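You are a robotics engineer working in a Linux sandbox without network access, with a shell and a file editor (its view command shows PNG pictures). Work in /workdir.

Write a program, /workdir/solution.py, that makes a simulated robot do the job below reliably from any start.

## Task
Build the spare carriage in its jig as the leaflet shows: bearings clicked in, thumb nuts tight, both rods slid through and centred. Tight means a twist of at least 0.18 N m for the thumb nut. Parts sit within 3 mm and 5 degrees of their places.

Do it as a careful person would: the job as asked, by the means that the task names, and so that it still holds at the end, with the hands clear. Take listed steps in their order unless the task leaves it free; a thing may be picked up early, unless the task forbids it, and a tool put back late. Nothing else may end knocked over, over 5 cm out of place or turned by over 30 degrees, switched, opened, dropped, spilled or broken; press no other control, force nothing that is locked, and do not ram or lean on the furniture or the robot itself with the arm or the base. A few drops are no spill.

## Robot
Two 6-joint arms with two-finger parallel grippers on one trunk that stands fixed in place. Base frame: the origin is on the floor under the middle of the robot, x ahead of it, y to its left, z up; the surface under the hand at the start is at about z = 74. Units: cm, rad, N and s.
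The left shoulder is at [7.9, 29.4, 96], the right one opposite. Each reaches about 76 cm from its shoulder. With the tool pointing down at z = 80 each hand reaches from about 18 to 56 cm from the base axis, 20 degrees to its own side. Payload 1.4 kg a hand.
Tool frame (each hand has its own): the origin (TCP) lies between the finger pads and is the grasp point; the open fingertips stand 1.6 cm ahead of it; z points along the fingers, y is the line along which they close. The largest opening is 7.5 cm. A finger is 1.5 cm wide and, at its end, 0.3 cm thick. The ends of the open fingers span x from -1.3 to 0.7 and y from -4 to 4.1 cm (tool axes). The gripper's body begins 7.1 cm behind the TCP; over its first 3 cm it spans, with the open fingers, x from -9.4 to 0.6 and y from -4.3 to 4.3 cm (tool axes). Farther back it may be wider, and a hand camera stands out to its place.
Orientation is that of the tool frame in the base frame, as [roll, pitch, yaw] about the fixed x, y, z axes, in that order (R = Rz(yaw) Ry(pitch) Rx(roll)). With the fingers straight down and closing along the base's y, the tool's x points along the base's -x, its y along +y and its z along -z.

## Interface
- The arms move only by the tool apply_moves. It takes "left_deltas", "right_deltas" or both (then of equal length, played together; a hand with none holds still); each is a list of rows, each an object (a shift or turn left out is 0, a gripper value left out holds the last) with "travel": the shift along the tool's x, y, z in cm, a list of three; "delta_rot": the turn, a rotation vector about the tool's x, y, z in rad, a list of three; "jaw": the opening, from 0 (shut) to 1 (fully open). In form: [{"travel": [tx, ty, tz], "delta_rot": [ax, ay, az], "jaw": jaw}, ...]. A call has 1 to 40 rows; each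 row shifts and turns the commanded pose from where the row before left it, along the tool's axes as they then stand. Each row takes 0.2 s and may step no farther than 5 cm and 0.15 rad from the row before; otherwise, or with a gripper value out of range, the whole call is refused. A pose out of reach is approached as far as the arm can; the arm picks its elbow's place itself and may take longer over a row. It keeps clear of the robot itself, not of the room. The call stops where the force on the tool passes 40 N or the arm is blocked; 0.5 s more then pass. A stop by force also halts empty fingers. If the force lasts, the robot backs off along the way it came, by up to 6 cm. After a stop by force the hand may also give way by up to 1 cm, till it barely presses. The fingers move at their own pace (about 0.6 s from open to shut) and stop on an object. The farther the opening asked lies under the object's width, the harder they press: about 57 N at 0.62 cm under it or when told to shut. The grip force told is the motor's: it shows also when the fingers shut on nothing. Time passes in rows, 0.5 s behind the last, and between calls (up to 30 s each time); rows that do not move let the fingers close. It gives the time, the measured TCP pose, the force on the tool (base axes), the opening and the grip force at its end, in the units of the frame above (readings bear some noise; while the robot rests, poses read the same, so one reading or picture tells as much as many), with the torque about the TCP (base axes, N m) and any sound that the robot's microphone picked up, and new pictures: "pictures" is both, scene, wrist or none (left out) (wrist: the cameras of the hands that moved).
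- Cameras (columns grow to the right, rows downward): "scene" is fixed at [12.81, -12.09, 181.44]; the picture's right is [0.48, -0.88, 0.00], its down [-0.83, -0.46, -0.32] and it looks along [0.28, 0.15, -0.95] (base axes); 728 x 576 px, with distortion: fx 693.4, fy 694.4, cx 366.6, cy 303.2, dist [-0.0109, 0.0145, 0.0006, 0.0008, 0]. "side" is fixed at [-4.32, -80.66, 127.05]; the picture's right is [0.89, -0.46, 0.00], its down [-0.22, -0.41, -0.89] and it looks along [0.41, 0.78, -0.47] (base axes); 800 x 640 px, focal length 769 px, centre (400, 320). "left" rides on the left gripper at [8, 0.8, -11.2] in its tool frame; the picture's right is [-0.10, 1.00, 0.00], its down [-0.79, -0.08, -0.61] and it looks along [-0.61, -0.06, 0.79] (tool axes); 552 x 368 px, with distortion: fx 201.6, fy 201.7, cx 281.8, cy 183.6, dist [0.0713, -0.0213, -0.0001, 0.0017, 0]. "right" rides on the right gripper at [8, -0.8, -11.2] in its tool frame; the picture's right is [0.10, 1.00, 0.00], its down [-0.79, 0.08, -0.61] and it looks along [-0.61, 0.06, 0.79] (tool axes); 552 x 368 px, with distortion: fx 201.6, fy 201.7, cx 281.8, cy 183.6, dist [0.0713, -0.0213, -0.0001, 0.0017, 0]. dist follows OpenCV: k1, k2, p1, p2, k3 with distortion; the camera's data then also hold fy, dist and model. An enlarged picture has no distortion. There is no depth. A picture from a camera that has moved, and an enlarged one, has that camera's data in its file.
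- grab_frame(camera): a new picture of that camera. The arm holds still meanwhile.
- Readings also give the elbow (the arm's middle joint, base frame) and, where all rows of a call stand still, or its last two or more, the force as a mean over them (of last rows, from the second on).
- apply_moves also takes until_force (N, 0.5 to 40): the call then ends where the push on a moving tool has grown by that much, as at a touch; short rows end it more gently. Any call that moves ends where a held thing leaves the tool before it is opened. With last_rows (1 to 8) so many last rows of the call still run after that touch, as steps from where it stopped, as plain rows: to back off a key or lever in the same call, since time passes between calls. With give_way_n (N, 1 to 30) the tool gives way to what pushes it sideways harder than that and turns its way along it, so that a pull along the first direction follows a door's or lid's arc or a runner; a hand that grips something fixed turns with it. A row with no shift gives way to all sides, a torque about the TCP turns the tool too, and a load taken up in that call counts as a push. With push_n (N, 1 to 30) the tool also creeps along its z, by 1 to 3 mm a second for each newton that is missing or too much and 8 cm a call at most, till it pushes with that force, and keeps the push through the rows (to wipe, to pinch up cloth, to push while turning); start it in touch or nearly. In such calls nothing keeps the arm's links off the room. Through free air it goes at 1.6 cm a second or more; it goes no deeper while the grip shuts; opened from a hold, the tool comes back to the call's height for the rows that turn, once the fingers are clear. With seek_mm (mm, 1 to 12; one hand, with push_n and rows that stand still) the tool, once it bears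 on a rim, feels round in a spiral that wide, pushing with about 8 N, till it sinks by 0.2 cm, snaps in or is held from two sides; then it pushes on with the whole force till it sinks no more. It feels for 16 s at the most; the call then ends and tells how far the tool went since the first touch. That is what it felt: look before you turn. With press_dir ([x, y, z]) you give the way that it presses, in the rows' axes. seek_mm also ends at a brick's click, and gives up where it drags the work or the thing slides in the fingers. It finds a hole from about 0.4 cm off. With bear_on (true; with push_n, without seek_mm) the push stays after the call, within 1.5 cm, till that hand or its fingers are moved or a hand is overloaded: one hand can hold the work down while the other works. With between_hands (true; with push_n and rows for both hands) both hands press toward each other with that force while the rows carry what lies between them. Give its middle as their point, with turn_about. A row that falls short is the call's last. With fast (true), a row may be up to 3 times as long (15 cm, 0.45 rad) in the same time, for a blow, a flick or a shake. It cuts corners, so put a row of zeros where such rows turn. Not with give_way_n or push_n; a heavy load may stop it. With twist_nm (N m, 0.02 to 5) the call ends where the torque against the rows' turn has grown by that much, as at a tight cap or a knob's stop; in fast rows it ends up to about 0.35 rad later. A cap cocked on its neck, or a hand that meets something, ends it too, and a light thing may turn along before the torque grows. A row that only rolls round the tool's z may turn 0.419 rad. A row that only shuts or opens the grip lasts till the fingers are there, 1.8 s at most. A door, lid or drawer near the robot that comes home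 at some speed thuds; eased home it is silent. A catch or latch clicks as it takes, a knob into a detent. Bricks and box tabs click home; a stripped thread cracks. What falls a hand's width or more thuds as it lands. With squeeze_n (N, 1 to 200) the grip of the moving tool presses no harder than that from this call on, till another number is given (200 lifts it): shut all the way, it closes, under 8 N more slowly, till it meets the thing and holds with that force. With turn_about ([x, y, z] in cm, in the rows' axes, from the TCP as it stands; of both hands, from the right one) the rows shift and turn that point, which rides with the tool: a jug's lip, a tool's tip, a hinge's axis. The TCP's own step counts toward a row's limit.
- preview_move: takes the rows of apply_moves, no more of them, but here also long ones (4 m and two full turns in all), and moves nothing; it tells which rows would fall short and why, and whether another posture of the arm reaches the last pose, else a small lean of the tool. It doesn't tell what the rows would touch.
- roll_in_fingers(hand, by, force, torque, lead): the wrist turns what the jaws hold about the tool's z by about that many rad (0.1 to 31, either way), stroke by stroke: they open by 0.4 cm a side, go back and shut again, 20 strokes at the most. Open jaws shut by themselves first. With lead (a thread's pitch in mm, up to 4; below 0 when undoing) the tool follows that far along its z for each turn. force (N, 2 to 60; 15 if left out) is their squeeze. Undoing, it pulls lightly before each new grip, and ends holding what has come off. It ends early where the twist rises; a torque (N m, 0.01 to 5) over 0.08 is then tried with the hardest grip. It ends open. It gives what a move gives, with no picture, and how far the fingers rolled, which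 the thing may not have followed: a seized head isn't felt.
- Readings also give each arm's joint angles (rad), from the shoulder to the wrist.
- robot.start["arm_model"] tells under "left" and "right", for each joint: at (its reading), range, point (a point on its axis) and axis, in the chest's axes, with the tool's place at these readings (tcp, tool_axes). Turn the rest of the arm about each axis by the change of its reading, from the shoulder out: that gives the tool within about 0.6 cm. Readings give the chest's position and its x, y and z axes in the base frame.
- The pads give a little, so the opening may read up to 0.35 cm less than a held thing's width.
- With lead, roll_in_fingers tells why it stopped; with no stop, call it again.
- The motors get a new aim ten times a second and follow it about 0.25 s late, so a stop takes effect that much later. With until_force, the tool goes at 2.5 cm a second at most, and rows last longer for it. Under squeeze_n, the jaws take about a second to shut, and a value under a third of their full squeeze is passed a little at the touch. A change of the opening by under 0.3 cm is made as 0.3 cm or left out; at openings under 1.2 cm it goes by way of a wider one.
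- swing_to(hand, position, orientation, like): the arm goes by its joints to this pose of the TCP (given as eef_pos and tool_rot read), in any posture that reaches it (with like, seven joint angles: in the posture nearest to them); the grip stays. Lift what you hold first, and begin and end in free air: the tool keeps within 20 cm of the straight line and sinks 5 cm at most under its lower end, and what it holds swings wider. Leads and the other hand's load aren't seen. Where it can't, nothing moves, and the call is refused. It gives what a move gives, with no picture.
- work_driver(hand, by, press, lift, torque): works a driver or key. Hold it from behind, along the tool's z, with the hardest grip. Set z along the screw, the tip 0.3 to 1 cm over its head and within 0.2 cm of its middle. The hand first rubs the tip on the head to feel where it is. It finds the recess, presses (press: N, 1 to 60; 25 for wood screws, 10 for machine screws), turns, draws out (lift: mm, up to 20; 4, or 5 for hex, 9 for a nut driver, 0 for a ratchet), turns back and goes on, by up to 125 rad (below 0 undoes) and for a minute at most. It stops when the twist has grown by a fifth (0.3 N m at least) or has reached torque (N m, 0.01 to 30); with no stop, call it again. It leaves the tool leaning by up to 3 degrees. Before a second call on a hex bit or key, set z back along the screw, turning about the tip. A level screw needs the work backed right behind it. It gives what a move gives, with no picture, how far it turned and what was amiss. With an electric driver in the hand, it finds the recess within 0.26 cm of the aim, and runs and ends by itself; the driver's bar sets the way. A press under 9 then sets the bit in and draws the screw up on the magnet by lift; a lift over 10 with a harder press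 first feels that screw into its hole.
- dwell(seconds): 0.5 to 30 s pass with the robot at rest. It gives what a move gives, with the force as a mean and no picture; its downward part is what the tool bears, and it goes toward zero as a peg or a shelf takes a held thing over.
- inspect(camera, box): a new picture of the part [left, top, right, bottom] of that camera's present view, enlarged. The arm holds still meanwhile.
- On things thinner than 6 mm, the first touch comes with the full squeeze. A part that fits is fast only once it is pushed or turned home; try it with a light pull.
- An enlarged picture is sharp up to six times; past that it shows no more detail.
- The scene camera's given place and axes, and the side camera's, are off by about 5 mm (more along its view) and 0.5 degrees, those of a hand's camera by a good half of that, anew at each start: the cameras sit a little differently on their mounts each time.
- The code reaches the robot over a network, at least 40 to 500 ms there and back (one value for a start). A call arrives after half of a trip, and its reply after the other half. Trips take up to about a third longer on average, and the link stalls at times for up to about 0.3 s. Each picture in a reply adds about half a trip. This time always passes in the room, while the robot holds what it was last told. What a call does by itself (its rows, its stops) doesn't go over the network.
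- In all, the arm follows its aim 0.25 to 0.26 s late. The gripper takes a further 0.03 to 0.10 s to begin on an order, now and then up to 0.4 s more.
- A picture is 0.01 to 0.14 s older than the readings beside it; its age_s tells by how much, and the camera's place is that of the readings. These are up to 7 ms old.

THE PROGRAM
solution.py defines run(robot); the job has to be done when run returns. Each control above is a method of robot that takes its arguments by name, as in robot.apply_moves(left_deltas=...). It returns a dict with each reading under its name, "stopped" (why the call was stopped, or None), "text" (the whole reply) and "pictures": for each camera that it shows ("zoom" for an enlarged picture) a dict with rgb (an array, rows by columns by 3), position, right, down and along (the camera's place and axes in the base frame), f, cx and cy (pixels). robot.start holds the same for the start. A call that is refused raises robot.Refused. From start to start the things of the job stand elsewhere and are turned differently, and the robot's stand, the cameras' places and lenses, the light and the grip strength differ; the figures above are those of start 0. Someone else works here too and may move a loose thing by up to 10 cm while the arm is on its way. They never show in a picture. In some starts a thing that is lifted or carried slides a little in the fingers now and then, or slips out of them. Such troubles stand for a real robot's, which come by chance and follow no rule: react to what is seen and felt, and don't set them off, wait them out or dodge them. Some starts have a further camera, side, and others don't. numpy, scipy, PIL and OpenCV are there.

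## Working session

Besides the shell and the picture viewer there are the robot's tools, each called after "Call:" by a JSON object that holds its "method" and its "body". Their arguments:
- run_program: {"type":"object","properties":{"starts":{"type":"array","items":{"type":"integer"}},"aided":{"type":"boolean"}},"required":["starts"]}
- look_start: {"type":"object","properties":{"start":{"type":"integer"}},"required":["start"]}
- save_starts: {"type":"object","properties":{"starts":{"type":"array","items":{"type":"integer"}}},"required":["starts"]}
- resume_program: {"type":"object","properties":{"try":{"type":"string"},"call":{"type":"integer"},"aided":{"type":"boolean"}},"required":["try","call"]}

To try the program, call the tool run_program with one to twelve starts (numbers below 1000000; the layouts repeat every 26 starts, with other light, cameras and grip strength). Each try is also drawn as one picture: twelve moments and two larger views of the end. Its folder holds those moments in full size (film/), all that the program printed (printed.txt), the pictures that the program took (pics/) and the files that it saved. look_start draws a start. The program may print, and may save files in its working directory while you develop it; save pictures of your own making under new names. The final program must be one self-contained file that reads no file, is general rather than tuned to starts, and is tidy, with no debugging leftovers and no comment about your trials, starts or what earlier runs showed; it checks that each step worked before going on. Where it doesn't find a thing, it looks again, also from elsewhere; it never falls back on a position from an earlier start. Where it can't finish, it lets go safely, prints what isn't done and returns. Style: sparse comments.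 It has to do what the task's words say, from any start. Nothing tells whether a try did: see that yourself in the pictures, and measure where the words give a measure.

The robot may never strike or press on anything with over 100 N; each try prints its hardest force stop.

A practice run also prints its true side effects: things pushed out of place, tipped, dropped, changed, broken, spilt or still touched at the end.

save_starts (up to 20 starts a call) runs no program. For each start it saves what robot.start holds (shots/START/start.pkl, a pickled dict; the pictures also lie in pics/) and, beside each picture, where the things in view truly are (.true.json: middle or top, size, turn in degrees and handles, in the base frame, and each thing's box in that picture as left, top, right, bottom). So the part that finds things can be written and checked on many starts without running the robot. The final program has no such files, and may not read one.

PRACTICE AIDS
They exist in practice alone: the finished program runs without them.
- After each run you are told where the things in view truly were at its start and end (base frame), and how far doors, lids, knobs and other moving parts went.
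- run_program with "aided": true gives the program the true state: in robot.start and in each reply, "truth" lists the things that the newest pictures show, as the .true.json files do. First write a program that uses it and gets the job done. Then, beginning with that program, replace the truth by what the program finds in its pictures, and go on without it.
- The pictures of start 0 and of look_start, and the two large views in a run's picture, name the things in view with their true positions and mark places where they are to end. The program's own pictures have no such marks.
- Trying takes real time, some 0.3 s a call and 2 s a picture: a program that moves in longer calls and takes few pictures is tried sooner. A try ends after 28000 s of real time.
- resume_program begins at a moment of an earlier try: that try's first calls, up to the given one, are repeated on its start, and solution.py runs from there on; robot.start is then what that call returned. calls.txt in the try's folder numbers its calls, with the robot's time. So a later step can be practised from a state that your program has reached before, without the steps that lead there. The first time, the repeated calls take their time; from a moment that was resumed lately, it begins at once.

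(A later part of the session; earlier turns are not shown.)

```bash
cd /workdir && cat src/g_bench.py
```

```text
# ---------------------------------------------------------------- moving about and looking

TILES = ([20, 0, 296, 184], [256, 0, 532, 184])
# Poses to look from, for the left arm and mirrored for the right: x, y, z, heading, tilt.
VIEWS = [(30, 35, 100, 0, 0), (30, 12, 100, -15, 0), (52, 22, 102, -5, 20)]
MORE_VIEWS = [(40, 42, 100, 15, 10), (42, 4, 98, -30, 15), (24, 24, 97, -10, -5), (55, 36, 102, 8, 25)]
JIG_VIEWS = [(44, 10, 98, 0, 10), (44, -4, 98, -15, 20), (36, 18, 99, 0, 0), (52, 16, 100, 0, 20)]
PARKED = (26, 48, 98, 35, 5)


def footprint(centre, radius, height=1.0):
    return np.vstack([ring(radius, z, 12) for z in (-height, height)]) + centre


class Bench:
    """The two arms, and what is known of the things on the table."""

    def __init__(self, robot):
        self.arms = self.right, self.left = Arm(robot, "right"), Arm(robot, "left")
        self.things = [Thing(PLATFORM, Pose(p=TABLE * UP))]
        self.jig = self.table = self.busy = None
        self.failures = []

    def listen(self):
        for arm in self.arms:
            arm.heard = ""

    def heard(self, sound):
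        return any(sound in arm.heard for arm in self.arms)

    def room(self, *without):
        return Room([t for t in self.things if t not in without])

    def loose(self, *kinds):
        return [t for t in self.things if t.kind in kinds and not t.mounted]

    def lacking(self, kind):
        return COUNTS[kind] - sum(t.kind is kind and t.mounted for t in self.things)

    def failed(self, thing):
        return sum(norm((p - thing.pose.p)[:2]) < 1.5 for p in self.failures)

    def likeliest(self, kind):
        """The loose things of a kind that are most to be believed in."""
        return sorted(self.loose(kind), key=lambda t: 0.25 * self.failed(t) - t.merit)[:self.lacking(kind)]

    def prune(self, keep=None):
        """Forgets doubtful parts beyond the number that there must be."""
        for kind in SMALL:
            sure = self.likeliest(kind) + [keep]
            self.things = [t for t in self.things if t not in self.loose(kind) or t in sure or t.merit > 1.45]

    def raised(self, arm, q, height):
        J = arm.kin.jacobian(q)
        out = unit((arm.pose(q).p - arm.kin.base) * (1, 1, 0))
        step = np.linalg.solve(np.array([out @ J[:3, 1:3], J[2, 1:3]]) + [[0, -6], [0, 0]], [-0.3 * height, height])
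        return np.clip(q + np.r_[0, step, 0, 0, 0], LIMITS[:, 0] + 0.04, LIMITS[:, 1] - 0.04)

    def travel(self, arm, pose, jaw=None):
        """Goes to a pose in free air, rising on the way as far as is needed to clear things."""
        if self.busy is not arm:
            if self.busy:
                self.park(self.busy)
            arm.resume()
        self.busy = arm
        if norm(pose.p - arm.pose().p) > 12:
            arm.trim = Pose()
        room, start, goal = self.room(arm.held), arm.links(), arm.solve(arm.reachable(pose, 0.6))[0]
        width = max(arm.width, jaw or 0)

        def clearance(q):
            tool = arm.pose(q)
            load = room.distance((tool @ arm.hold)(arm.held.kind.points)) if arm.held else 9
            return min(room.clearance(arm, tool, width), load)

        enough, routes = min(2.0, 0.8 * clearance(start), 0.8 * clearance(goal)), []
        for height in (0, 3, 6, 10, 15):
            stops = [start, self.raised(arm, start, height), self.raised(arm, goal, height), goal] if height else [start, goal]
            least = min(clearance(q) for a, b in zip(stops, stops[1:]) for q in arm.sweep(a, b, 1.5))
            routes.append((least, [q for a, b in zip(stops, stops[1:]) for q in arm.sweep(a, b)]))
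            if least >= enough:
                break
        if jaw is not None:
            arm.jaw = min(jaw, OPENING)
        note('travel', arm.side, pose.p, 'rise', height, 'least', float(best(routes)[0]))  #DBG
        arm.glide(best(routes)[1], rest=2)

    def visit(self, arm, view, jaw=None):
        x, y, z, heading, tilt = view
        pose = Pose(tool_axes(arm.sign * heading * RAD, tilt * RAD), [x, arm.sign * y, z])
        while arm.solve(pose)[1] < 0.2 and pose.p[2] > 92:
            pose = pose.moved(-UP)
        self.travel(arm, pose, jaw)

    def park(self, arm):
        self.visit(arm, PARKED)
        self.busy = None

    def rise(self, arm, height, step=1.5):
        here = arm.pose()
        while height > 1 and arm.solve(here.moved(height * UP))[1] < (0.45 if height > 3 else 0.03):
            height -= 0.5
        arm.move(here.moved(height * UP), step, free=False)

    def assembly(self):
        """The carriage as far as it is built."""
        return PLATE + [s.placed(self.jig.inv() @ t.pose) for t in self.things if t.mounted for s in t.kind.solids]

    def occluders(self, arm, pic):
        return [pic.hand] + ([(arm.held.kind.solids, arm.eye.inv() @ arm.hold)] if arm.held else [])

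    def sight(self, arm, pics=None):
        """Fits the jig in a picture, and corrects the arm's model by it."""
        pics = pics or [arm.look_at(self.jig(footprint(-UP, 11)))]
        pose, _, spread = arm.expect(self.jig)
        doubt, solids, others = math.sqrt(max(np.linalg.eigvalsh(spread[:2, :2]))), STAND + self.assembly(), self.occluders(arm, pics[0])
        span = int(np.clip(pics[0].f / max(pose.p[2], 5) * (2.5 * doubt + 0.6), 12, 120))
        start = slide(pics[0], solids, pose, others, span, turns=np.arange(-2, 3) * 0.035 if doubt > 1 else (0.0,))
        firm = np.linalg.inv(4 * spread + np.linalg.inv(stiffness(0.5, 0.015)))
        fit = Fit(pics, solids, start, firm, others, prior=pose, reaches=(10, 7, 4, 2.5))
        note('sight', arm.side, 'doubt', doubt, 'sup', fit.support, fit.count, twist(pose, fit.pose) * [1, 1, 1, 57, 57, 57]); snap('sight', fit, pics)  #DBG
        if fit.support < 0.6 or fit.count < 100:
            return False
        arm.learn(self.jig, fit)
        arm.anchor(self.jig, fit.pose)
        return True

    def glimpse(self, arm, pic):
        """Corrects the hand's place by a part of the jig that a picture happens to show."""
        pose, scale = pic.pose.inv() @ self.jig, pic.f / norm(self.jig.p - pic.pose.p)
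        fit = Fit([pic], STAND + self.assembly(), pose, stiffness(vec(0.4, 0.4, 0.15), 0.002, pic.pose.R.T), [pic.hand],
                  reaches=(0.6 * scale, 0.25 * scale, 5, 2.5))
        note('glimpse', fit.support, fit.count, twist(self.jig, pic.pose @ fit.pose)[:3]); snap('glimpse', fit, [pic])  #DBG
        if fit.support > 0.6 and fit.count > 80:
            arm.anchor(self.jig, fit.pose)
            pic.pose = arm.camera()

    def locate_jig(self):
        arm = self.right
        for view in JIG_VIEWS:
            self.visit(arm, view, 0.0)
            pic = arm.look([115, 0, 437, 215])
            fit = find_jig(pic)
            note('jig', fit.support, fit.count); snap('jig', fit, [pic])  #DBG
            if fit.support > 0.62 and fit.count > 150:
                seen = pic.pose @ fit.pose
                self.jig = Pose(rot(wrap(math.atan2(seen.R[1, 0], seen.R[0, 0]), math.pi) * UP), vec(*seen.p[:2], DECK))
                if seen.R[:, 0] @ self.jig.R[:, 0] < 0:
                    fit.pose = fit.pose @ Pose(rot(math.pi * UP))
                arm.learn(self.jig, fit)
                self.things += [Thing(HOLDER, self.jig), Thing(CARRIAGE, self.jig)]
                return
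        raise Stuck("the jig was not found")

    def calibrate(self, arm):
        """Looks at the jig from several sides, to learn how the arm's readings err."""
        out = unit((self.jig.p - arm.kin.base) * (1, 1, 0))
        seen = 0
        for turn, tilt, height, aside in ((0, 15, 18, 0), (35, 20, 13, 0), (-35, 30, 9, 0), (0, 45, 8, 0),
                                          (-20, 10, 12, 14), (20, 25, 16, 6), (0, 30, 14, -4), (-15, 20, 18, 4)):
            pose = Pose(tool_axes(math.atan2(out[1], out[0]) + arm.sign * turn * RAD, tilt * RAD),
                        self.jig.p + height * UP - 0.6 * height * math.tan(tilt * RAD) * out + vec(-1, arm.sign * aside, 0))
            for _ in range(10):
                if arm.solve(pose)[1] > 0.5:
                    self.travel(arm, pose)
                    seen += self.sight(arm)
                    break
                pose = pose.moved(-2 * out)
            if seen == 5:
                return
        if seen < 3:
            raise Stuck("the " + arm.side + " hand's camera did not find the jig")

    def scan(self, arm, views):
        pics = []
        for view in views:
            self.visit(arm, view, 0.0)
            pics += [arm.look(tile) for tile in TILES]
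        return pics

    def survey(self):
        for arm in self.arms:
            if not arm.find_fingers():
                self.visit(arm, VIEWS[0])
                arm.find_fingers()
        self.park(self.left)
        self.locate_jig()
        pics = []
        for arm in self.arms:
            self.calibrate(arm)
            pics += self.scan(arm, VIEWS[::-1])
        if not self.find_fixtures(pics):
            pics += self.scan(self.left, MORE_VIEWS) + self.scan(self.right, MORE_VIEWS)
            if not self.find_fixtures(pics):
                raise Stuck("the cover or the rods were not found")
        self.list_parts(pics)

    def find_fixtures(self, pics):
        self.table = find_table(pics)
        found = [Thing(HOLDER, self.jig)]
        for kind, z, hx, hy in ((BOARD, 0.8, 7, 10), (COVER_REST, 1.9, 2.5, 6.2), (ROD_REST, 0.8, 4, 6)):
            merit, pose = find_slab(pics, TABLE + z, hx, hy, found)
            found.append(Thing(kind, pose.moved(-z * UP), merit))
        merit, pose = find_leaflet(pics)
        found.append(Thing(LEAFLET, pose, merit))
        _, board, cover_rest, rod_rest, leaflet = found
        note('fixtures', [(t.kind.name, round(float(t.merit), 2), t.pose.p[:2]) for t in found])  #DBG
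        if min(cover_rest.merit, rod_rest.merit) < 0.65:
            return False
        self.things += [t for t in found[1:] if t.merit > 0.5] + [Thing(COVER, cover_rest.pose.moved(1.65 * UP), 2)]
        self.things += [Thing(ROD, rod_rest.pose @ Pose(ALONG, [x, 0, 2]), 2) for x in (2.2, -2.2)]
        return True

    def list_parts(self, pics):
        sightings = [(t, pic, norm(t.pose.p - pic.pose.p)) for pic in pics for t in PartFinder(pic, self.things, self.table, 0.8).parts()]
        kept = []
        for thing, pic, distance in sorted(sightings, key=lambda s: 0.012 * s[2] - s[0].merit):
            if all(other is pic or norm(thing.pose.p - t.pose.p) > 0.5 + 0.06 * distance for t, other in kept):
                kept.append((thing, pic))
        found = [self.at_rest(t) for t, _ in kept]
        self.things = [t for t in self.things if t not in self.loose(*SMALL)] + found
        self.prune()
        for t in found: note('part', t.kind.name, t.pose.p, t.pose.R[:, 2], float(t.merit))  #DBG

    def list_large(self, pics, kind):
        """Puts down where the cover or the rods may be now: on their rest or on the table."""
        self.things = [t for t in self.things if t not in self.loose(kind)]
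        rest = self.loose(COVER_REST if kind is COVER else ROD_REST)[0]
        taken = [t for t in self.things if t.kind not in SMALL and t.kind is not PLATFORM]
        if kind is ROD:
            merit, pose = find_slab(pics, TABLE + 0.8, 4, 6, [t for t in taken if t is not rest])
            rest.pose = pose.moved(-0.8 * UP) if merit > 0.65 else rest.pose
            self.things += [Thing(ROD, rest.pose @ Pose(ALONG, [x, 0, 2]), 0.5) for x in (2.2, -2.2)]
            merit, pose = find_rod(pics, self.table, taken)
            self.things += [Thing(ROD, pose, 1 + merit)] * bool(merit > 0.35)
        else:
            merit, pose = find_slab(pics, TABLE + 0.5, 2.5, 6.2, taken)
            self.things.append(Thing(COVER, pose.moved(-0.25 * UP) if merit > 0.65 else rest.pose.moved(1.65 * UP), 2))
        note('large', kind.name, float(merit), pose.p, pose.R[:, 1])  #DBG

    def at_rest(self, part):
        """Sets a fitted part upright or level, and on what is under it, where it is nearly so."""
        axis = part.pose.R[:, 2]
        if abs(axis[2]) > 0.997 or abs(axis[2]) < 0.07:
            resting = unit(axis * ((0, 0, 1) if abs(axis[2]) > 0.5 else (1, 1, 0)))
            part.pose, axis = part.pose.turned(swing(axis, resting)), resting
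        lift = floor_at(self.things, part.pose.p) + part.kind.extent(axis) - part.pose.p[2]
        part.pose = part.pose.moved(lift * (lift > -0.55) * UP)
        return part

    def group(self, thing):
        """The thing, with the rest that it lies on and whatever else lies there."""
        for rest in self.loose(COVER_REST, ROD_REST):
            load = [t for t in self.loose(COVER, ROD) if t.pose.p[2] > TABLE + 1.5 and covered(t.pose.p, [rest], 0)]
            if thing in load:
                return [rest] + load
        return [thing]

    def refit(self, pic, thing, reach):
        """Corrects the place of a flat or long thing; gives by how much it is seen too high, or None."""
        group, centre = self.group(thing), thing.pose.p
        placed = lambda things: [s.placed(thing.pose.inv() @ t.pose) for t in things for s in t.kind.solids]
        solids, rest = placed(group), placed(t for t in group if t is not thing)
        firm = stiffness(vec(reach, reach, 0.25), vec(0.008, 0.008, 0.08), pic.pose.R.T)
        pose, scale, fits = pic.pose.inv() @ thing.pose, pic.f / norm(centre - pic.pose.p), []
        for yaw in (None, 0, 0.035, -0.035, 0.07, -0.07):
            start = pose if yaw is None else slide(pic, solids, pic.pose.inv() @ thing.pose.turned(yaw * UP), [pic.hand], int(reach * scale))
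            fits.append(Fit([pic], solids, start, firm, [pic.hand], (max(0.3 * scale, 6), max(0.12 * scale, 4), 3, 2.5), pose))
            if fits[-1].support > 0.8:
                break
        fit = max(fits, key=lambda f: f.support)
        own = Fit([pic], thing.kind.solids, fit.pose, stiffness(0.05, 0.005), [pic.hand, (rest, fit.pose)], (4, 2.5))
        seen = pic.pose @ fit.pose
        note('refit', thing.kind.name, np.array([f.support for f in fits]), fit.count, 'own', own.support, own.count, twist(thing.pose, seen) * [1, 1, 1, 57, 57, 57]); snap('refit', fit, [pic])  #DBG
        if fit.support < 0.4 or own.support < 0.5 or own.count < 30:
            return None
        yaw = twist(thing.pose, seen)[5]
        for t in group:
            t.pose = t.pose.turned(yaw * UP, centre).moved((seen.p - centre) * (1, 1, 0))
        return seen.p[2] - centre[2]

    def look_around(self, arm, centre, radius):
        """Brings the parts near a place up to date; gives those that were seen."""
        pic = arm.look_at(footprint(centre, radius))
        if norm(centre - self.jig.p) < 14:
            self.glimpse(arm, pic)
        for thing in self.loose(BOARD, COVER):
            if np.linalg.norm(thing.pose(thing.kind.points) - centre, axis=1).min() < 5:
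                self.refit(pic, thing, 1.2)
        finder = PartFinder(pic, self.things, self.table)
        found = [self.at_rest(t) for t in finder.parts() if norm(t.pose.p - centre) < 2 * radius]
        for thing in self.loose(*SMALL):
            if finder.shows(thing.pose.p) and norm(thing.pose.p - centre) < radius or any(
                    norm(thing.pose.p - t.pose.p) < 1.6 for t in found):
                self.things.remove(thing)
        self.things += found
        for t in found: note('  seen', t.kind.name, t.pose.p, t.pose.R[:, 2], np.round(t.info, 2)); snap('seen', t.fit, [pic])  #DBG
        return found

    def measure(self, arm, thing, enough=0.5):
        """Fits a loose thing in a close picture; its size tells how high the hand is."""
        kind = thing.kind
        if kind not in SMALL:
            high = self.refit(arm.look_at(thing.pose(1.2 * kind.points)), thing, 1.5)
            arm.trim = arm.trim.moved(-(high or 0) * UP)
            return high is not None
        pic = arm.look_at(footprint(thing.pose.p, 2.0), kind.zoom)
        pose, others = pic.pose.inv() @ thing.pose, [pic.hand]
        if covered(thing.pose.p, self.loose(CARRIAGE), 0.5):
            others.append((self.assembly(), pic.pose.inv() @ self.jig))
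        scale = pic.f / norm(pose.p)
        reaches = (max(0.2 * scale, 6), max(0.08 * scale, 4), 3, 2.5)
        starts = pose, slide(pic, kind.solids, pose, others, int(0.8 * scale))
        fit = max((Fit([pic], kind.solids, start, stiffness(0.4, 0.12), others, reaches) for start in starts), key=lambda f: f.support)
        seen = pic.pose @ fit.pose
        note('measure', kind.name, fit.support, fit.count, seen.p - thing.pose.p, seen.R[:, 2]); snap('measure', fit, [pic])  #DBG
        if fit.support < enough or fit.count < 30:
            return False
        thing.pose = seen
        arm.trim = arm.trim.moved(self.at_rest(thing).pose.p - seen.p)
        return True

    def measure_held(self, arm, close=None):
        """Fits the held thing between the fingers."""
        kind, tool = arm.held.kind, arm.eye.inv()
        if kind is ROD:
            return self.measure_rod(arm, close)
        pic = close or arm.look_at((arm.pose() @ arm.hold)(kind.points * 1.15), kind.zoom)
        pitch = 0.15 if kind in SMALL else 0.04
        firm, scale = stiffness(vec(0.2, 0.05, 0.2), vec(0.03, pitch, 0.03), tool.R), pic.f / 14
        reaches, fits = (max(0.15 * scale, 6), max(0.06 * scale, 4), 3, 2.5), []
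        turns = (0,) if kind is BEARING and abs(arm.hold.R[1, 2]) > 0.9 else (0, 2 * pitch, -2 * pitch)
        for turn, x, z in itertools.product(turns, (0, -0.35, 0.35), (0, 0.35, -0.3)):
            start = tool @ arm.hold.moved([x, 0, z]).turned([0, turn, 0])
            fits.append(Fit([pic], kind.solids, start, firm, [pic.hand], reaches))
            if fits[0].support > 0.6 or fits[-1].support > 0.8:
                break
        fit = max(fits, key=lambda f: f.support * min(f.count, 60) + 5 * (f is fits[0]))
        note('held', kind.name, fit.support, fit.count, len(fits), twist(arm.hold, arm.eye @ fit.pose) * [1, 1, 1, 57, 57, 57], 'w', float(arm.width)); snap('held', fit, [pic])  #DBG
        if fit.support > 0.45 and fit.count > 25:
            arm.hold = arm.eye @ fit.pose

    def measure_rod(self, arm, close):
        """A held rod's sides tell how it lies across the fingers, its ends how far it has slid and dipped."""
        whole, pose = arm.look_at((arm.pose() @ arm.hold)(ROD.points * 1.15)), arm.eye.inv() @ arm.hold
        pics = [whole] + [close] * bool(close)
        firm = stiffness(vec(0.01, 0.05, 0.01), vec(0.03, 0.001, 0.03), arm.eye.R.T)
        fit = Fit(pics, ROD.solids, pose, firm, [whole.hand], (8, 5, 3, 2.5))
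        if fit.support > 0.45 and fit.count > 25:
            pose = fit.pose
        shift, clearness = rod_end([whole], pose, [whole.hand], -1, 1.6)
        if clearness > 10:
            pose = pose @ Pose(p=shift * UP)
        dip = close and rod_tip(close, pose)
        if dip is not None:
            pose = pose.turned(cross(pose.R[:, 2], dip) / 19, pose(-10 * UP))
        note('held rod', fit.support, fit.count, 'rear', float(shift), float(clearness), 'tip moved', (arm.eye @ pose)(10 * UP) - arm.hold(10 * UP), 'w', float(arm.width)); snap('held', fit, pics)  #DBG
        arm.hold = arm.eye @ pose

    def seen_at(self, arm, kind, seat, heights):
        """The pose in which a thing that was let go is seen at or over its seat, or None."""
        pic = arm.look_at(seat(kind.points * 1.3) + np.mean(heights) * UP, kind.zoom)
        others, scale = [pic.hand, (self.assembly(), pic.pose.inv() @ self.jig)], pic.f / norm(seat.p - pic.pose.p)
        firm = stiffness(vec(0.1, 0.1, 0.3), 0.05, pic.pose.R.T)
        fits = [Fit([pic], kind.solids, pic.pose.inv() @ seat.moved(h * UP), firm, others, (0.2 * scale, 0.1 * scale, 3, 2.5))
                for h in heights]
        fit = max(fits, key=lambda f: f.support * min(f.count, 60) + 4 * (f is fits[0]))
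        note('seen at', kind.name, np.array([f.support for f in fits]), fit.count, twist(seat, pic.pose @ fit.pose) * [1, 1, 1, 57, 57, 57]); snap('seated', fit, [pic])  #DBG
        return pic.pose @ fit.pose if fit.support > 0.6 and fit.count > 30 else None
```

```bash
cd /workdir && cat src/h_fetch.py src/f_plan.py
```

```text
# ---------------------------------------------------------------- fetching things

# How far from its seat a part first meets its guide, and how hard it is held (N).
ENTRY = {BEARING: 0.6, IDLER: 1.6, SPACER: 3.6, COVER: 1.6, NUT: 1.1, ROD: 14.8}
SQUEEZE = {BEARING: 200, IDLER: 25, SPACER: 25, COVER: 40, NUT: 40, ROD: 200}
ROD_SHORT = 6.2      # a rod is let go so far before its seat, and taken anew by its end


def stations(kind, seat):
    """The poses through which the hand has to take a part at its seat, each with the lift needed there."""
    if kind is ROD:
        return [(seat @ Pose(p=-back * UP), 2) for back in (ROD_SHORT, 11, ENTRY[ROD] + 1.5)]
    if kind is NUT:
        return [(seat.moved(0.6 * UP).turned(turn * UP), 2) for turn in (0, -0.9)]
    return [(seat.moved((0 if kind is BEARING else 0.3) * UP), ENTRY[kind] + 1.2)]


def leaning(kind, axis, rods):
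    """For a thing set down with this axis: how far from rest it is, and how far from how it is needed."""
    upright, flat = math.acos(min(1, abs(axis[2]))), math.asin(min(1, abs(axis[2])))
    if kind is BEARING:
        skew = math.acos(min(1, abs(unit(axis * (1, 1, 0)) @ rods)))
        return flat / 32, skew + 2 * (skew > 40 * RAD)
    if kind is NUT and (axis[2] < 0 or upright > 45 * RAD):
        return flat / 15, 4.0
    return {ROD: flat / 4, COVER: upright / 10, SPACER: upright / 22}.get(kind, upright / 32), 0.0


class Fetcher(Bench):
    def placing(self, arm, room, kind, hold, width, place, margin=0.12):
        """The best of the poses in which a thing held so can be brought to its place."""
        choices, back, clear = [], hold.inv(), 0.04 if kind is BEARING else CLEAR
        for seat in seatings(kind, place):
            if (seat.R @ back.R)[2, 2] < -0.5:
                eases = []
                for station, lift in stations(kind, seat):
                    eases.append(room.ease(arm, station @ back, (width + 0.65, width), clear, lift, margin))
                    if eases[-1] is None:
                        break
                else:
                    choices.append((min(eases), seat))
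        return best(choices)

    def free_spots(self, room, kind, place):
        """Bare places on the table, handy for the arm that is nearest to the place."""
        base = min((arm.kin.base for arm in self.arms), key=lambda b: norm(b - place.p))
        points = grid(TABLE + 0.8, 1.5, (24, -46, 62, 46)).reshape(-1, 3)
        flat = spatial.cKDTree(room.points[room.points[:, 2] < TABLE + 8, :2])
        free = np.minimum(flat.query(points[:, :2])[0], inset(self.table, points) - 2) * (room.slabs.distance(points - 0.5 * UP) > 0)
        free -= {COVER: 4.5, ROD: 5.5}.get(kind, 0)
        merit = 0.4 * np.minimum(free, 5) - 0.05 * np.abs(np.linalg.norm((points - base)[:, :2], axis=1) - 46)
        merit -= 0.02 * np.abs(points[:, 1] - 0.3 * base[1])
        spots = []
        for i in np.argsort(-merit):
            if free[i] > 2.6 and len(spots) < 12 and all(norm(points[i] - p) > 5 for _, p in spots):
                spots.append((merit[i], points[i]))
        return spots

    def staging(self, arm, room, kind, hold, width, spots, lenience=1.0):
        """The best way to set a thing down so that it comes to rest as it is needed."""
        attitudes = []
        for yaw, tilt in itertools.product(np.arange(24) * 15 * RAD, TILTS):
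            R = tool_axes(yaw, tilt)
            lean, amiss = leaning(kind, R @ hold.R[:, 2], self.jig.R[:, 1])
            depth = -np.min(hold(kind.points) @ R[2] - R[2] @ hold.p)
            fingers = min(R[2] @ (vec(x, 0, 1.49) - hold.p) for x in (FRONT, -0.65))
            drop = max(0.03, 0.15 - fingers - depth)
            if lean < lenience * RAD and drop < 0.6 * lenience:
                attitudes.append((1.7 * lean / RAD + amiss + 2 * drop, R, depth + drop))
        found = None
        for cost, R, height in sorted(attitudes, key=lambda a: a[0]):
            for merit, spot in spots:
                if found and 1.6 + merit - cost < found[0]:
                    break
                tool = Pose(R, vec(*spot[:2], TABLE + height) - R @ hold.p)
                ease = room.ease(arm, tool, (width + 1.0,))
                if ease is not None and (not found or ease + merit - cost > found[0]):
                    points = (tool @ hold)(kind.points)
                    if room.tree.query(points)[0].min() > 0.8 and inset(self.table, points).min() > 1:
                        found = ease + merit - cost, tool
        return found

    def choose(self, thing, place, arms, near=None):
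        """The best grip: one that serves for the place as well, else one to set the thing down with."""
        room, options = self.room(thing), {}
        for grip in grips(thing):
            for arm in arms:
                ease = room.ease(arm, grip.tool, (grip.span + 0.7, grip.width), lift=3)
                if ease is not None:
                    merit = ease - grip.cost - (0.8 * near.gap(grip.tool)[1] if near else 0)
                    options[arm, grip.key] = best([(merit, arm, grip), options.get((arm, grip.key), (None,))])
        options = sorted(options.values(), key=lambda o: -o[0])
        spots = self.free_spots(room, thing.kind, place)
        for margin in (1.0, 0.45, None, 0.12) if thing.kind in SMALL else (1.0, 0.45, 0.12, None):
            found = None
            for merit, arm, grip in options:
                if found and merit + (1.3 if margin else 2.8) < found[0]:
                    break
                then = (self.placing(arm, room, thing.kind, grip.hold, grip.width, place, margin) if margin else
                        self.staging(arm, room, thing.kind, grip.hold, grip.width, spots))
                if then and (not found or merit + then[0] > found[0]):
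                    found = merit + then[0], arm, grip
            if found:
                note('plan', thing.kind.name, thing.pose.p, thing.pose.R[:, 2], found[1].side, 'margin', margin, 'merit', float(found[0]), 'z', found[2].tool.R[:, 2], 'y', found[2].tool.R[:, 1])  #DBG
                return found
        return None

    def opening(self, arm, thing, grip):
        room = self.room(thing)
        return next((grip.span + more for more in (1.8, 1.4, 1.0) if room.clearance(arm, grip.tool, grip.span + more) > 0.25),
                    grip.span + 0.7)

    def pick(self, thing, place):
        """Takes the thing up; gives the arm that holds it, or None."""
        plan = self.choose(thing, place, self.arms)
        if not plan:
            if thing.kind in SMALL:
                self.rake(thing)
            return None
        _, arm, grip = plan
        for _ in range(3):
            self.travel(arm, grip.tool.moved(5.5 * UP), grip.span + 1.8)
            thing = self.find_again(arm, thing)
            plan = thing and self.choose(thing, place, [arm], grip.tool)
            if not plan:
                return None
            before, (_, arm, grip) = grip, plan
            shift, turn = before.tool.gap(grip.tool)
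            if shift < 2.5 and turn < 0.4:
                break
        else:
            self.travel(arm, grip.tool.moved(4 * UP))
        return arm if self.take(arm, thing, grip) else None

    def take(self, arm, thing, grip):
        arm.jaw = self.opening(arm, thing, grip)
        arm.move(grip.tool.moved(3.0 * UP), 1.5)
        arm.move(grip.tool.moved(2.2 * UP))
        before = thing.pose
        if not self.measure(arm, thing):
            self.rise(arm, 4)
            return False
        tool = grip.tool.moved(thing.pose.p - before.p)
        long = 1 if thing.kind is COVER else 2
        if abs(before.R[2, long]) < 0.9:
            tool = tool.turned(swing(before.R[:, long], thing.pose.R[:, long])[2] * UP, thing.pose.p)
        arm.move(tool.moved(1.6 * UP))
        arm.settle(tool.moved(1.5 * UP), TIP, 0.12, 3)
        arm.move(tool, 0.5, free=False)
        arm.settle(tool, TIP, 0.15, 2)
        note('at grip', arm.miss(tool, grip.hold.p))  #DBG
        if arm.miss(tool, TIP)[2] < -0.15:
            arm.press(0 * UP, 2)
        arm.shut(SQUEEZE[thing.kind])
        note('shut', float(arm.width), 'of', float(grip.width))  #DBG
        if not -min(0.6, grip.width / 2) < arm.width - grip.width < 0.15:
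            arm.open(grip.span + 1.0)
            self.rise(arm, 5)
            return False
        pitch = rotvec(arm.pose().R.T @ tool.R) * (0, 1, 0)
        arm.held, arm.gripped = thing, arm.width
        arm.hold = Pose(rot(pitch) @ grip.hold.R, arm.pose().inv()(thing.pose.p) * (1, 0, 1))
        self.rise(arm, 4.5, 1.0)
        self.measure_held(arm)
        return True

    def find_again(self, arm, thing):
        """Looks for the thing at its place and then around it; it may have been moved."""
        kind, centre = thing.kind, thing.pose.p
        if kind not in SMALL:
            self.look_around(arm, centre, 7)
            found = thing if self.measure(arm, thing) else None
        else:
            nearest = lambda radius: min((t for t in self.look_around(arm, centre, radius) if t.kind is kind),
                                         key=lambda t: norm(t.pose.p - centre), default=None)
            found = nearest(5)
            if not found or norm(found.pose.p - centre) > 2.5:
                found = thing if self.measure(arm, thing, 0.62) else nearest(13)
        self.things = [t for t in self.things if t not in (thing, found)] + [found] * bool(found)
        self.prune(found)
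        return found

    def raking(self, thing):
        """The best stroke that draws a part to a handier place with the side of the shut fingers."""
        room, choices, centre = self.room(thing), [], thing.pose.p
        points = thing.pose(thing.kind.points)
        top = points[:, 2].max()
        for arm, skew in itertools.product(self.arms, (0, 8, -8, 18, -18, 30, -30, 45, -45)):
            out = rot(skew * RAD * UP) @ unit((centre - arm.kin.base) * (1, 1, 0))
            heading, edge = math.atan2(out[1], out[0]), np.max((points - centre) @ out)
            for length in (3, 4.5, 6):
                track = centre - np.linspace(1, length, 8)[:, None] * out
                free = min(room.tree.query(track)[0].min(), room.slabs.distance(track * (1, 1, 0) + (TABLE + 0.4) * UP).min())
                if free < edge + 0.7:
                    break
                handy = min(free - edge, 2.5) / 2.5 - 0.25 * max(0, norm((track[-1] - arm.kin.base)[:2]) - 67.5)
                for roll, tilt, beyond in itertools.product((90, -90), range(45, 70, 4), (1.0, 0.6, 0.2, -0.3, -0.8, -1.2)):
                    R = tool_axes(heading, tilt * RAD, roll * RAD)
                    sunk = max(0, beyond) * math.tan((80 - tilt) * RAD)
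                    tool = Pose(R, vec(*(centre + (edge + beyond) * out)[:2], top + 0.22 - sunk) - 1.49 * R[:, 2])
                    eases = [room.ease(arm, tool.moved(-back * out), (0.0,), 0.05, 2.5) for back in (0, length)]
                    if None not in eases:
                        choices.append((min(eases) + handy + 1.5 * min(beyond, 0.7) + sunk, arm, tool, -length * out))
        return best(choices)

    def rake(self, thing):
        for _ in range(2):
            plan = self.raking(thing)
            if not plan:
                return
            _, arm, tool, stroke = plan
            self.travel(arm, tool.moved(5 * UP + 0.3 * stroke), 0.0)
            before, thing = thing.pose.p, self.find_again(arm, thing)
            if not thing or norm(thing.pose.p - before) > 3:
                return
        arm.move(arm.reachable(tool.moved(2 * UP)))
        plan = self.measure(arm, thing) and self.raking(thing)
        if plan and plan[1] is arm:
            _, arm, tool, stroke = plan
            note('rake', thing.kind.name, thing.pose.p, arm.side, tool.R[:, 2], tool.R[:, 0], tool.p + 1.49 * tool.R[:, 2] - thing.pose.p, stroke, 'spare', arm.solve(tool)[1])  #DBG
            if arm.pose().gap(tool)[1] > 0.3:
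                self.rise(arm, 4)
                self.travel(arm, tool.moved(4 * UP))
            arm.move(tool.moved(1.5 * UP))
            arm.settle(tool.moved(1.2 * UP), TIP, 0.12, 3)
            arm.move(tool, 0.4, free=False)
            note('  at', arm.miss(tool, TIP)); arm.look_at(footprint(thing.pose.p, 3))  #DBG
            arm.glide(arm.line(tool, tool.moved(stroke), 0.3), -2.0 * UP, push=True)
            note('  end', arm.miss(tool.moved(stroke), TIP)); arm.look_at(footprint(thing.pose.p + stroke, 5))  #DBG
            arm.press(0 * UP, 2)
            thing.pose = thing.pose.moved(stroke)
        self.rise(arm, 5)

    def let_go(self, arm, more=0.7):
        thing = arm.held
        thing.pose = arm.pose() @ arm.hold
        arm.open(arm.width + more + 0.2)
        return thing

    def lay_down(self, thing):
        """Takes it that a thing has come to rest below where it was."""
        axis, centre = thing.pose.R[:, 2], thing.pose.p
        if thing.kind is COVER:
            R, height = rot(swing(axis, UP)) @ thing.pose.R, 0.25
        else:
            axis = UP if abs(axis[2]) > 0.7 and thing.kind is not ROD else unit(axis * (1, 1, 0))
            R, height = about(axis), thing.kind.extent(axis)
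        thing.pose = Pose(R, vec(*centre[:2], floor_at([t for t in self.things if t is not thing], centre) + height))

    def set_down(self, arm, place):
        kind, room = arm.held.kind, self.room(arm.held)
        spots = self.free_spots(room, kind, place)
        found = self.staging(arm, room, kind, arm.hold, arm.width, spots) or self.staging(arm, room, kind, arm.hold, arm.width, spots, 6)
        if not found:
            raise Stuck("there is no place to set the " + kind.name + " down")
        tool = found[1]
        note('stage', tool.p, (tool @ arm.hold).R[:, 2])  #DBG
        self.travel(arm, tool.moved(4 * UP))
        arm.move(tool.moved(0.8 * UP))
        for depth in (0, 0.25, 0.5):
            arm.move(tool.moved(-depth * UP), 0.4, free=False)
            if arm.miss(tool.moved(-depth * UP), arm.hold.p)[2] < -0.15:
                break
        self.lay_down(self.let_go(arm, 1.0))
        self.rise(arm, 5)

    def search(self, kind):
        for views in (VIEWS, MORE_VIEWS):
            pics = self.scan(self.left, views) + self.scan(self.right, views)
            if views is VIEWS:
                first = pics
            if kind not in SMALL:
                self.list_large(first + pics * (views is not VIEWS), kind)
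            self.list_parts(first + pics * (views is not VIEWS))
            if any(self.failed(t) < 3 for t in self.likeliest(kind)):
                return
        self.failures = []

    def fetch(self, kind, place):
        """Ends with a part of this kind in a hand that can bring it to the place."""
        searches = 0
        for _ in range(16):
            arm = next((a for a in self.arms if a.held), None)
            things = [t for t in self.likeliest(kind) if self.failed(t) < 3]
            if arm:
                found = self.placing(arm, self.room(arm.held), kind, arm.hold, arm.width + 0.1, place)
                if found:
                    return arm, found[1]
                self.set_down(arm, place)
            elif things:
                thing = min(things, key=lambda t: norm(t.pose.p - place.p) + 20 * self.failed(t))
                self.failures.append(thing.pose.p)
                if self.pick(thing, place):
                    self.failures.pop()
            elif searches < 3:
                searches += 1
                self.search(kind)
        raise Stuck("no " + kind.name + " could be " + ("fetched" if things else "found"))

    def recover(self):
        """After a move was stopped: sees what the hand still holds, and gets clear."""
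        arm = self.busy
        arm.read(arm.robot.dwell(seconds=1.0))
        arm.resume()
        thing, arm.held = arm.held, arm.held if arm.holds() else None
        if thing and not arm.held and arm.width > 0.4:
            arm.held, arm.gripped = thing, arm.width
            self.rise(arm, 3, 1.0)
            self.set_down(arm, self.jig)
        elif thing and not arm.held:
            thing.pose = arm.pose() @ arm.hold
            self.lay_down(thing)
        elif not thing and arm.jaw == 0 and arm.width > 0.4:
            arm.open(arm.width + 1.2)
        elif thing and thing.kind is ROD:
            arm.move(arm.reachable(arm.pose().moved(-2.5 * (arm.pose() @ arm.hold).R[:, 2])), 0.5, free=False)
        self.rise(arm, 4, 1.0)
        if arm.held:
            self.measure_held(arm)


# ---------------------------------------------------------------- planning

TILTS = np.r_[-30:45:5, 44, 47, 50, 52] * RAD
CLEAR = 0.1


class Hull:
    """Several convex solids, each grown by a margin."""

    def __init__(self, solids, margins):
        self.normals = np.vstack([s.normals for s in solids]).T
        self.offsets = np.concatenate([s.offsets + m for s, m in zip(solids, margins)])
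        self.starts = np.cumsum([0] + [len(s.offsets) for s in solids[:-1]])

    def distance(self, points):
        return np.maximum.reduceat(points @ self.normals - self.offsets, self.starts, 1).min(1)


class Hand:
    """The gripper with its wrist and camera, for keeping clear of things."""

    def __init__(self, sign, width):
        across = lambda side, y0, y1: Solid(*[[(x, y, z) for x, z in side] for y in (y0, y1)], DARK)
        solids = finger_solids(width)[:4] + [
            across([(0.6, -4.5), (-6.5, -4.5), (-9.5, -5), (-9.5, -6), (0.6, -6)], -width / 2 - 2.4, width / 2 + 2.4),
            prism(oblong(-4.45, 0, 5.05, max(4.3, width / 2 + 2.8)), -8.7, -6, DARK),
            cylinder(2.9, -19, -8.7, DARK, n=8, x=-4.4),
            prism(oblong(-7.5, 0, 6, 3.3), -20, -14, DARK),
            prism(oblong(3, 0.4 * sign, 5, 0.9), -12.9, -11.7, DARK),
            across([(8.9, -11), (10.2, -12.3), (8.6, -13.9), (7, -12.3)], 0.8 * sign - 1.2, 0.8 * sign + 1.2)]
        margins = [0, 0.1, 0, 0.1, 0.3, 0.4, 0.8, 1.0, 0.4, 0.35]
        self.hull = Hull(solids, margins)
        self.corners = np.vstack([s.corners for s in solids])
        self.margins = np.repeat(margins, [len(s.corners) for s in solids])


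hand_of = functools.lru_cache(None)(Hand)


class Room:
    """What the hand has to keep clear of."""

    def __init__(self, things):
        self.points = np.vstack([t.pose(t.kind.points) for t in things])
        slabs = [s.placed(t.pose) for t in things for s in t.kind.slabs]
        self.slabs = Hull(slabs, [0.0] * len(slabs))
        self.tree = spatial.cKDTree(self.points)

    def distance(self, points):
        return min(self.gap(points).min(), self.tree.query(points)[0].min())

    def gap(self, points):
        return np.minimum(points[:, 2] - TABLE, self.slabs.distance(points))

    def clearance(self, arm, tool, width):
        hand = hand_of(arm.sign, round(width, 1))
        least = np.min(self.gap(tool(hand.corners)) - hand.margins)
        if least > 0:
            local = (self.points - tool.p) @ tool.R
            near = (np.abs(local[:, 1]) < 8) & (np.abs(local[:, 0] + 1.5) < 14) & (np.abs(local[:, 2] + 9) < 13)
            least = min(least, hand.hull.distance(local[near]).min(initial=9))
        return least

    def ease(self, arm, tool, widths, clear=CLEAR, lift=4.0, margin=0.12):
        """How well the arm can take up this pose from above; None if it can't."""
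        q, spare = arm.solve(tool)
        if spare < margin or arm.solve(tool.moved(lift * UP))[1] < margin - 0.07:
            return None
        least = 9
        for pose, width in [(tool, w) for w in widths] + [(tool.moved(1.2 * UP), widths[0])]:
            least = min(least, self.clearance(arm, pose, width))
            if least < clear:
                return None
        return (min(least, 0.6) / 0.6 + 0.8 * math.sqrt(min(spare, 2.5) / 2.5) - 0.4 * ramp(q[2], 1.1, 0.65)
                - 0.3 * math.acos(min(1, -tool.R[2, 2])) - 0.1 * abs(q[5]))


class Grip:
    """A way to take a thing: the tool's pose, the thing's pose in the tool, and its width."""

    def __init__(self, tool, hold, width, cost=0.0):
        self.tool, self.hold, self.width, self.cost = tool, hold, width, cost
        self.key = tuple(np.round(np.r_[hold.R[:, 2] * 12, hold.p * 4]).astype(int))


def pinch(R, centre, depth):
    """The tool's pose with its fingers' lowest corner this far below a point between them."""
    anchor = vec(0.5 * np.clip(-R[2, 0] / 0.64, -1, 1), 0, 1.49)
    lowest = min(R[2] @ vec(x, 0, 1.49) for x in (FRONT, -0.65))
    return Pose(R, vec(*(centre - R @ anchor)[:2], centre[2] - depth - lowest))


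def small_grips(part):
    kind, centre, axis = part.kind, part.pose.p, part.pose.R[:, 2]
    upright = abs(axis[2]) > 0.995
    if upright:
        axis = np.sign(axis[2]) * UP
    if kind is not NUT and axis[2] < 0:
        axis = -axis
    below = min(kind.extent(axis), 1.0) - 0.3
    for yaw in (0 if upright else math.atan2(axis[1], axis[0])) + np.arange(36) * 10 * RAD:
        for tilt in TILTS:
            R = tool_axes(yaw, tilt)
            local = R.T @ axis
            skew = math.asin(min(1, abs(local[1])))
            if skew < (12 if abs(axis[2]) > 0.5 else 31) * RAD:
                tool, width, local = pinch(R, centre, below), 2 * kind.radius, unit(local * (1, 0, 1))
            elif skew > 78 * RAD and kind is BEARING:
                tool, width, local, skew = pinch(R, centre, 0.25), 2 * kind.half, vec(0, 1, 0), math.pi / 2 - skew
            else:
                continue
            if kind is not NUT and local[2] > 0:
                local = -local
            grip = Grip(tool, Pose(about(local), tool.inv()(centre)), width, 1.5 * skew)
            grip.span = width * math.cos(skew) + 2 * (kind.half + kind.radius - width / 2) * math.sin(skew)
            yield grip


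def cover_grips(cover):
    for yaw, tilt, roll in itertools.product((90, -90), range(0, 55, 5), (0, 6, -6, 11, -11)):
        R = cover.pose.R @ rot(roll * RAD * vec(0, 1, 0)) @ tool_axes(yaw * RAD, tilt * RAD)
        for y in (0, -1.8, 1.8, -5.2, 5.2):
            depth = min(0.65 + 2.5 * abs(roll) * RAD, cover.pose.p[2] - TABLE - 0.12 - 2.9 * abs(roll) * RAD)
            tool = pinch(R, cover.pose([0, y, 0]), depth)
            grip = Grip(tool, tool.inv() @ cover.pose, 5.0, 0.05 * abs(y) + 0.04 * abs(roll))
            grip.span, grip.key = 5.0, (yaw, tilt, roll, y)
            yield grip


def rod_grips(rod, tilts=(25, 30, 35), lengths=(12.0, 13.5)):
    """Grips that point along the rod, with so much of it standing out ahead."""
    for sign, tilt, lean, ahead in itertools.product((1, -1), tilts, range(-48, 49, 8), lengths):
        axis = sign * rod.pose.R[:, 2]
        R = rot(lean * RAD * axis) @ tool_axes(math.atan2(axis[1], axis[0]), tilt * RAD)
        depth = min(0.9, rod.pose.p[2] - TABLE - 0.12)
        tool = pinch(R, rod.pose.p + (10 - ahead) * axis, depth)
        tool = tool.moved(R[:, 1] * tool.inv()(rod.pose.p)[1])
        cost = 0.03 * (35 - tilt) + 0.004 * abs(lean) + 0.1 * (ahead - 12)
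        grip = Grip(tool, Pose(about(R.T @ axis), tool.inv()(rod.pose.p)), 0.8, cost)
        grip.span, grip.key = 0.8, (tilt, ahead)
        yield grip


def nut_grip(centre, heading, tilt):
    return pinch(tool_axes(heading, tilt), centre, 0.2)


def grips(thing):
    return {COVER: cover_grips, ROD: rod_grips}.get(thing.kind, small_grips)(thing)


def seatings(kind, place):
    """The poses in which a thing fills its place."""
    if kind is COVER:
        return [place, place @ Pose(rot(math.pi * UP))]
    flips = (0,) if kind is NUT else (0, math.pi)
    return [place @ Pose(rot([flip, 0, 0]) @ rot(spin * UP)) for flip in flips for spin in np.arange(0, 360, 6) * RAD]


def best(choices):
    """Of (merit, ...) tuples, the best one that has a merit."""
    return max((c for c in choices if c[0] is not None), key=lambda c: c[0], default=None)
```

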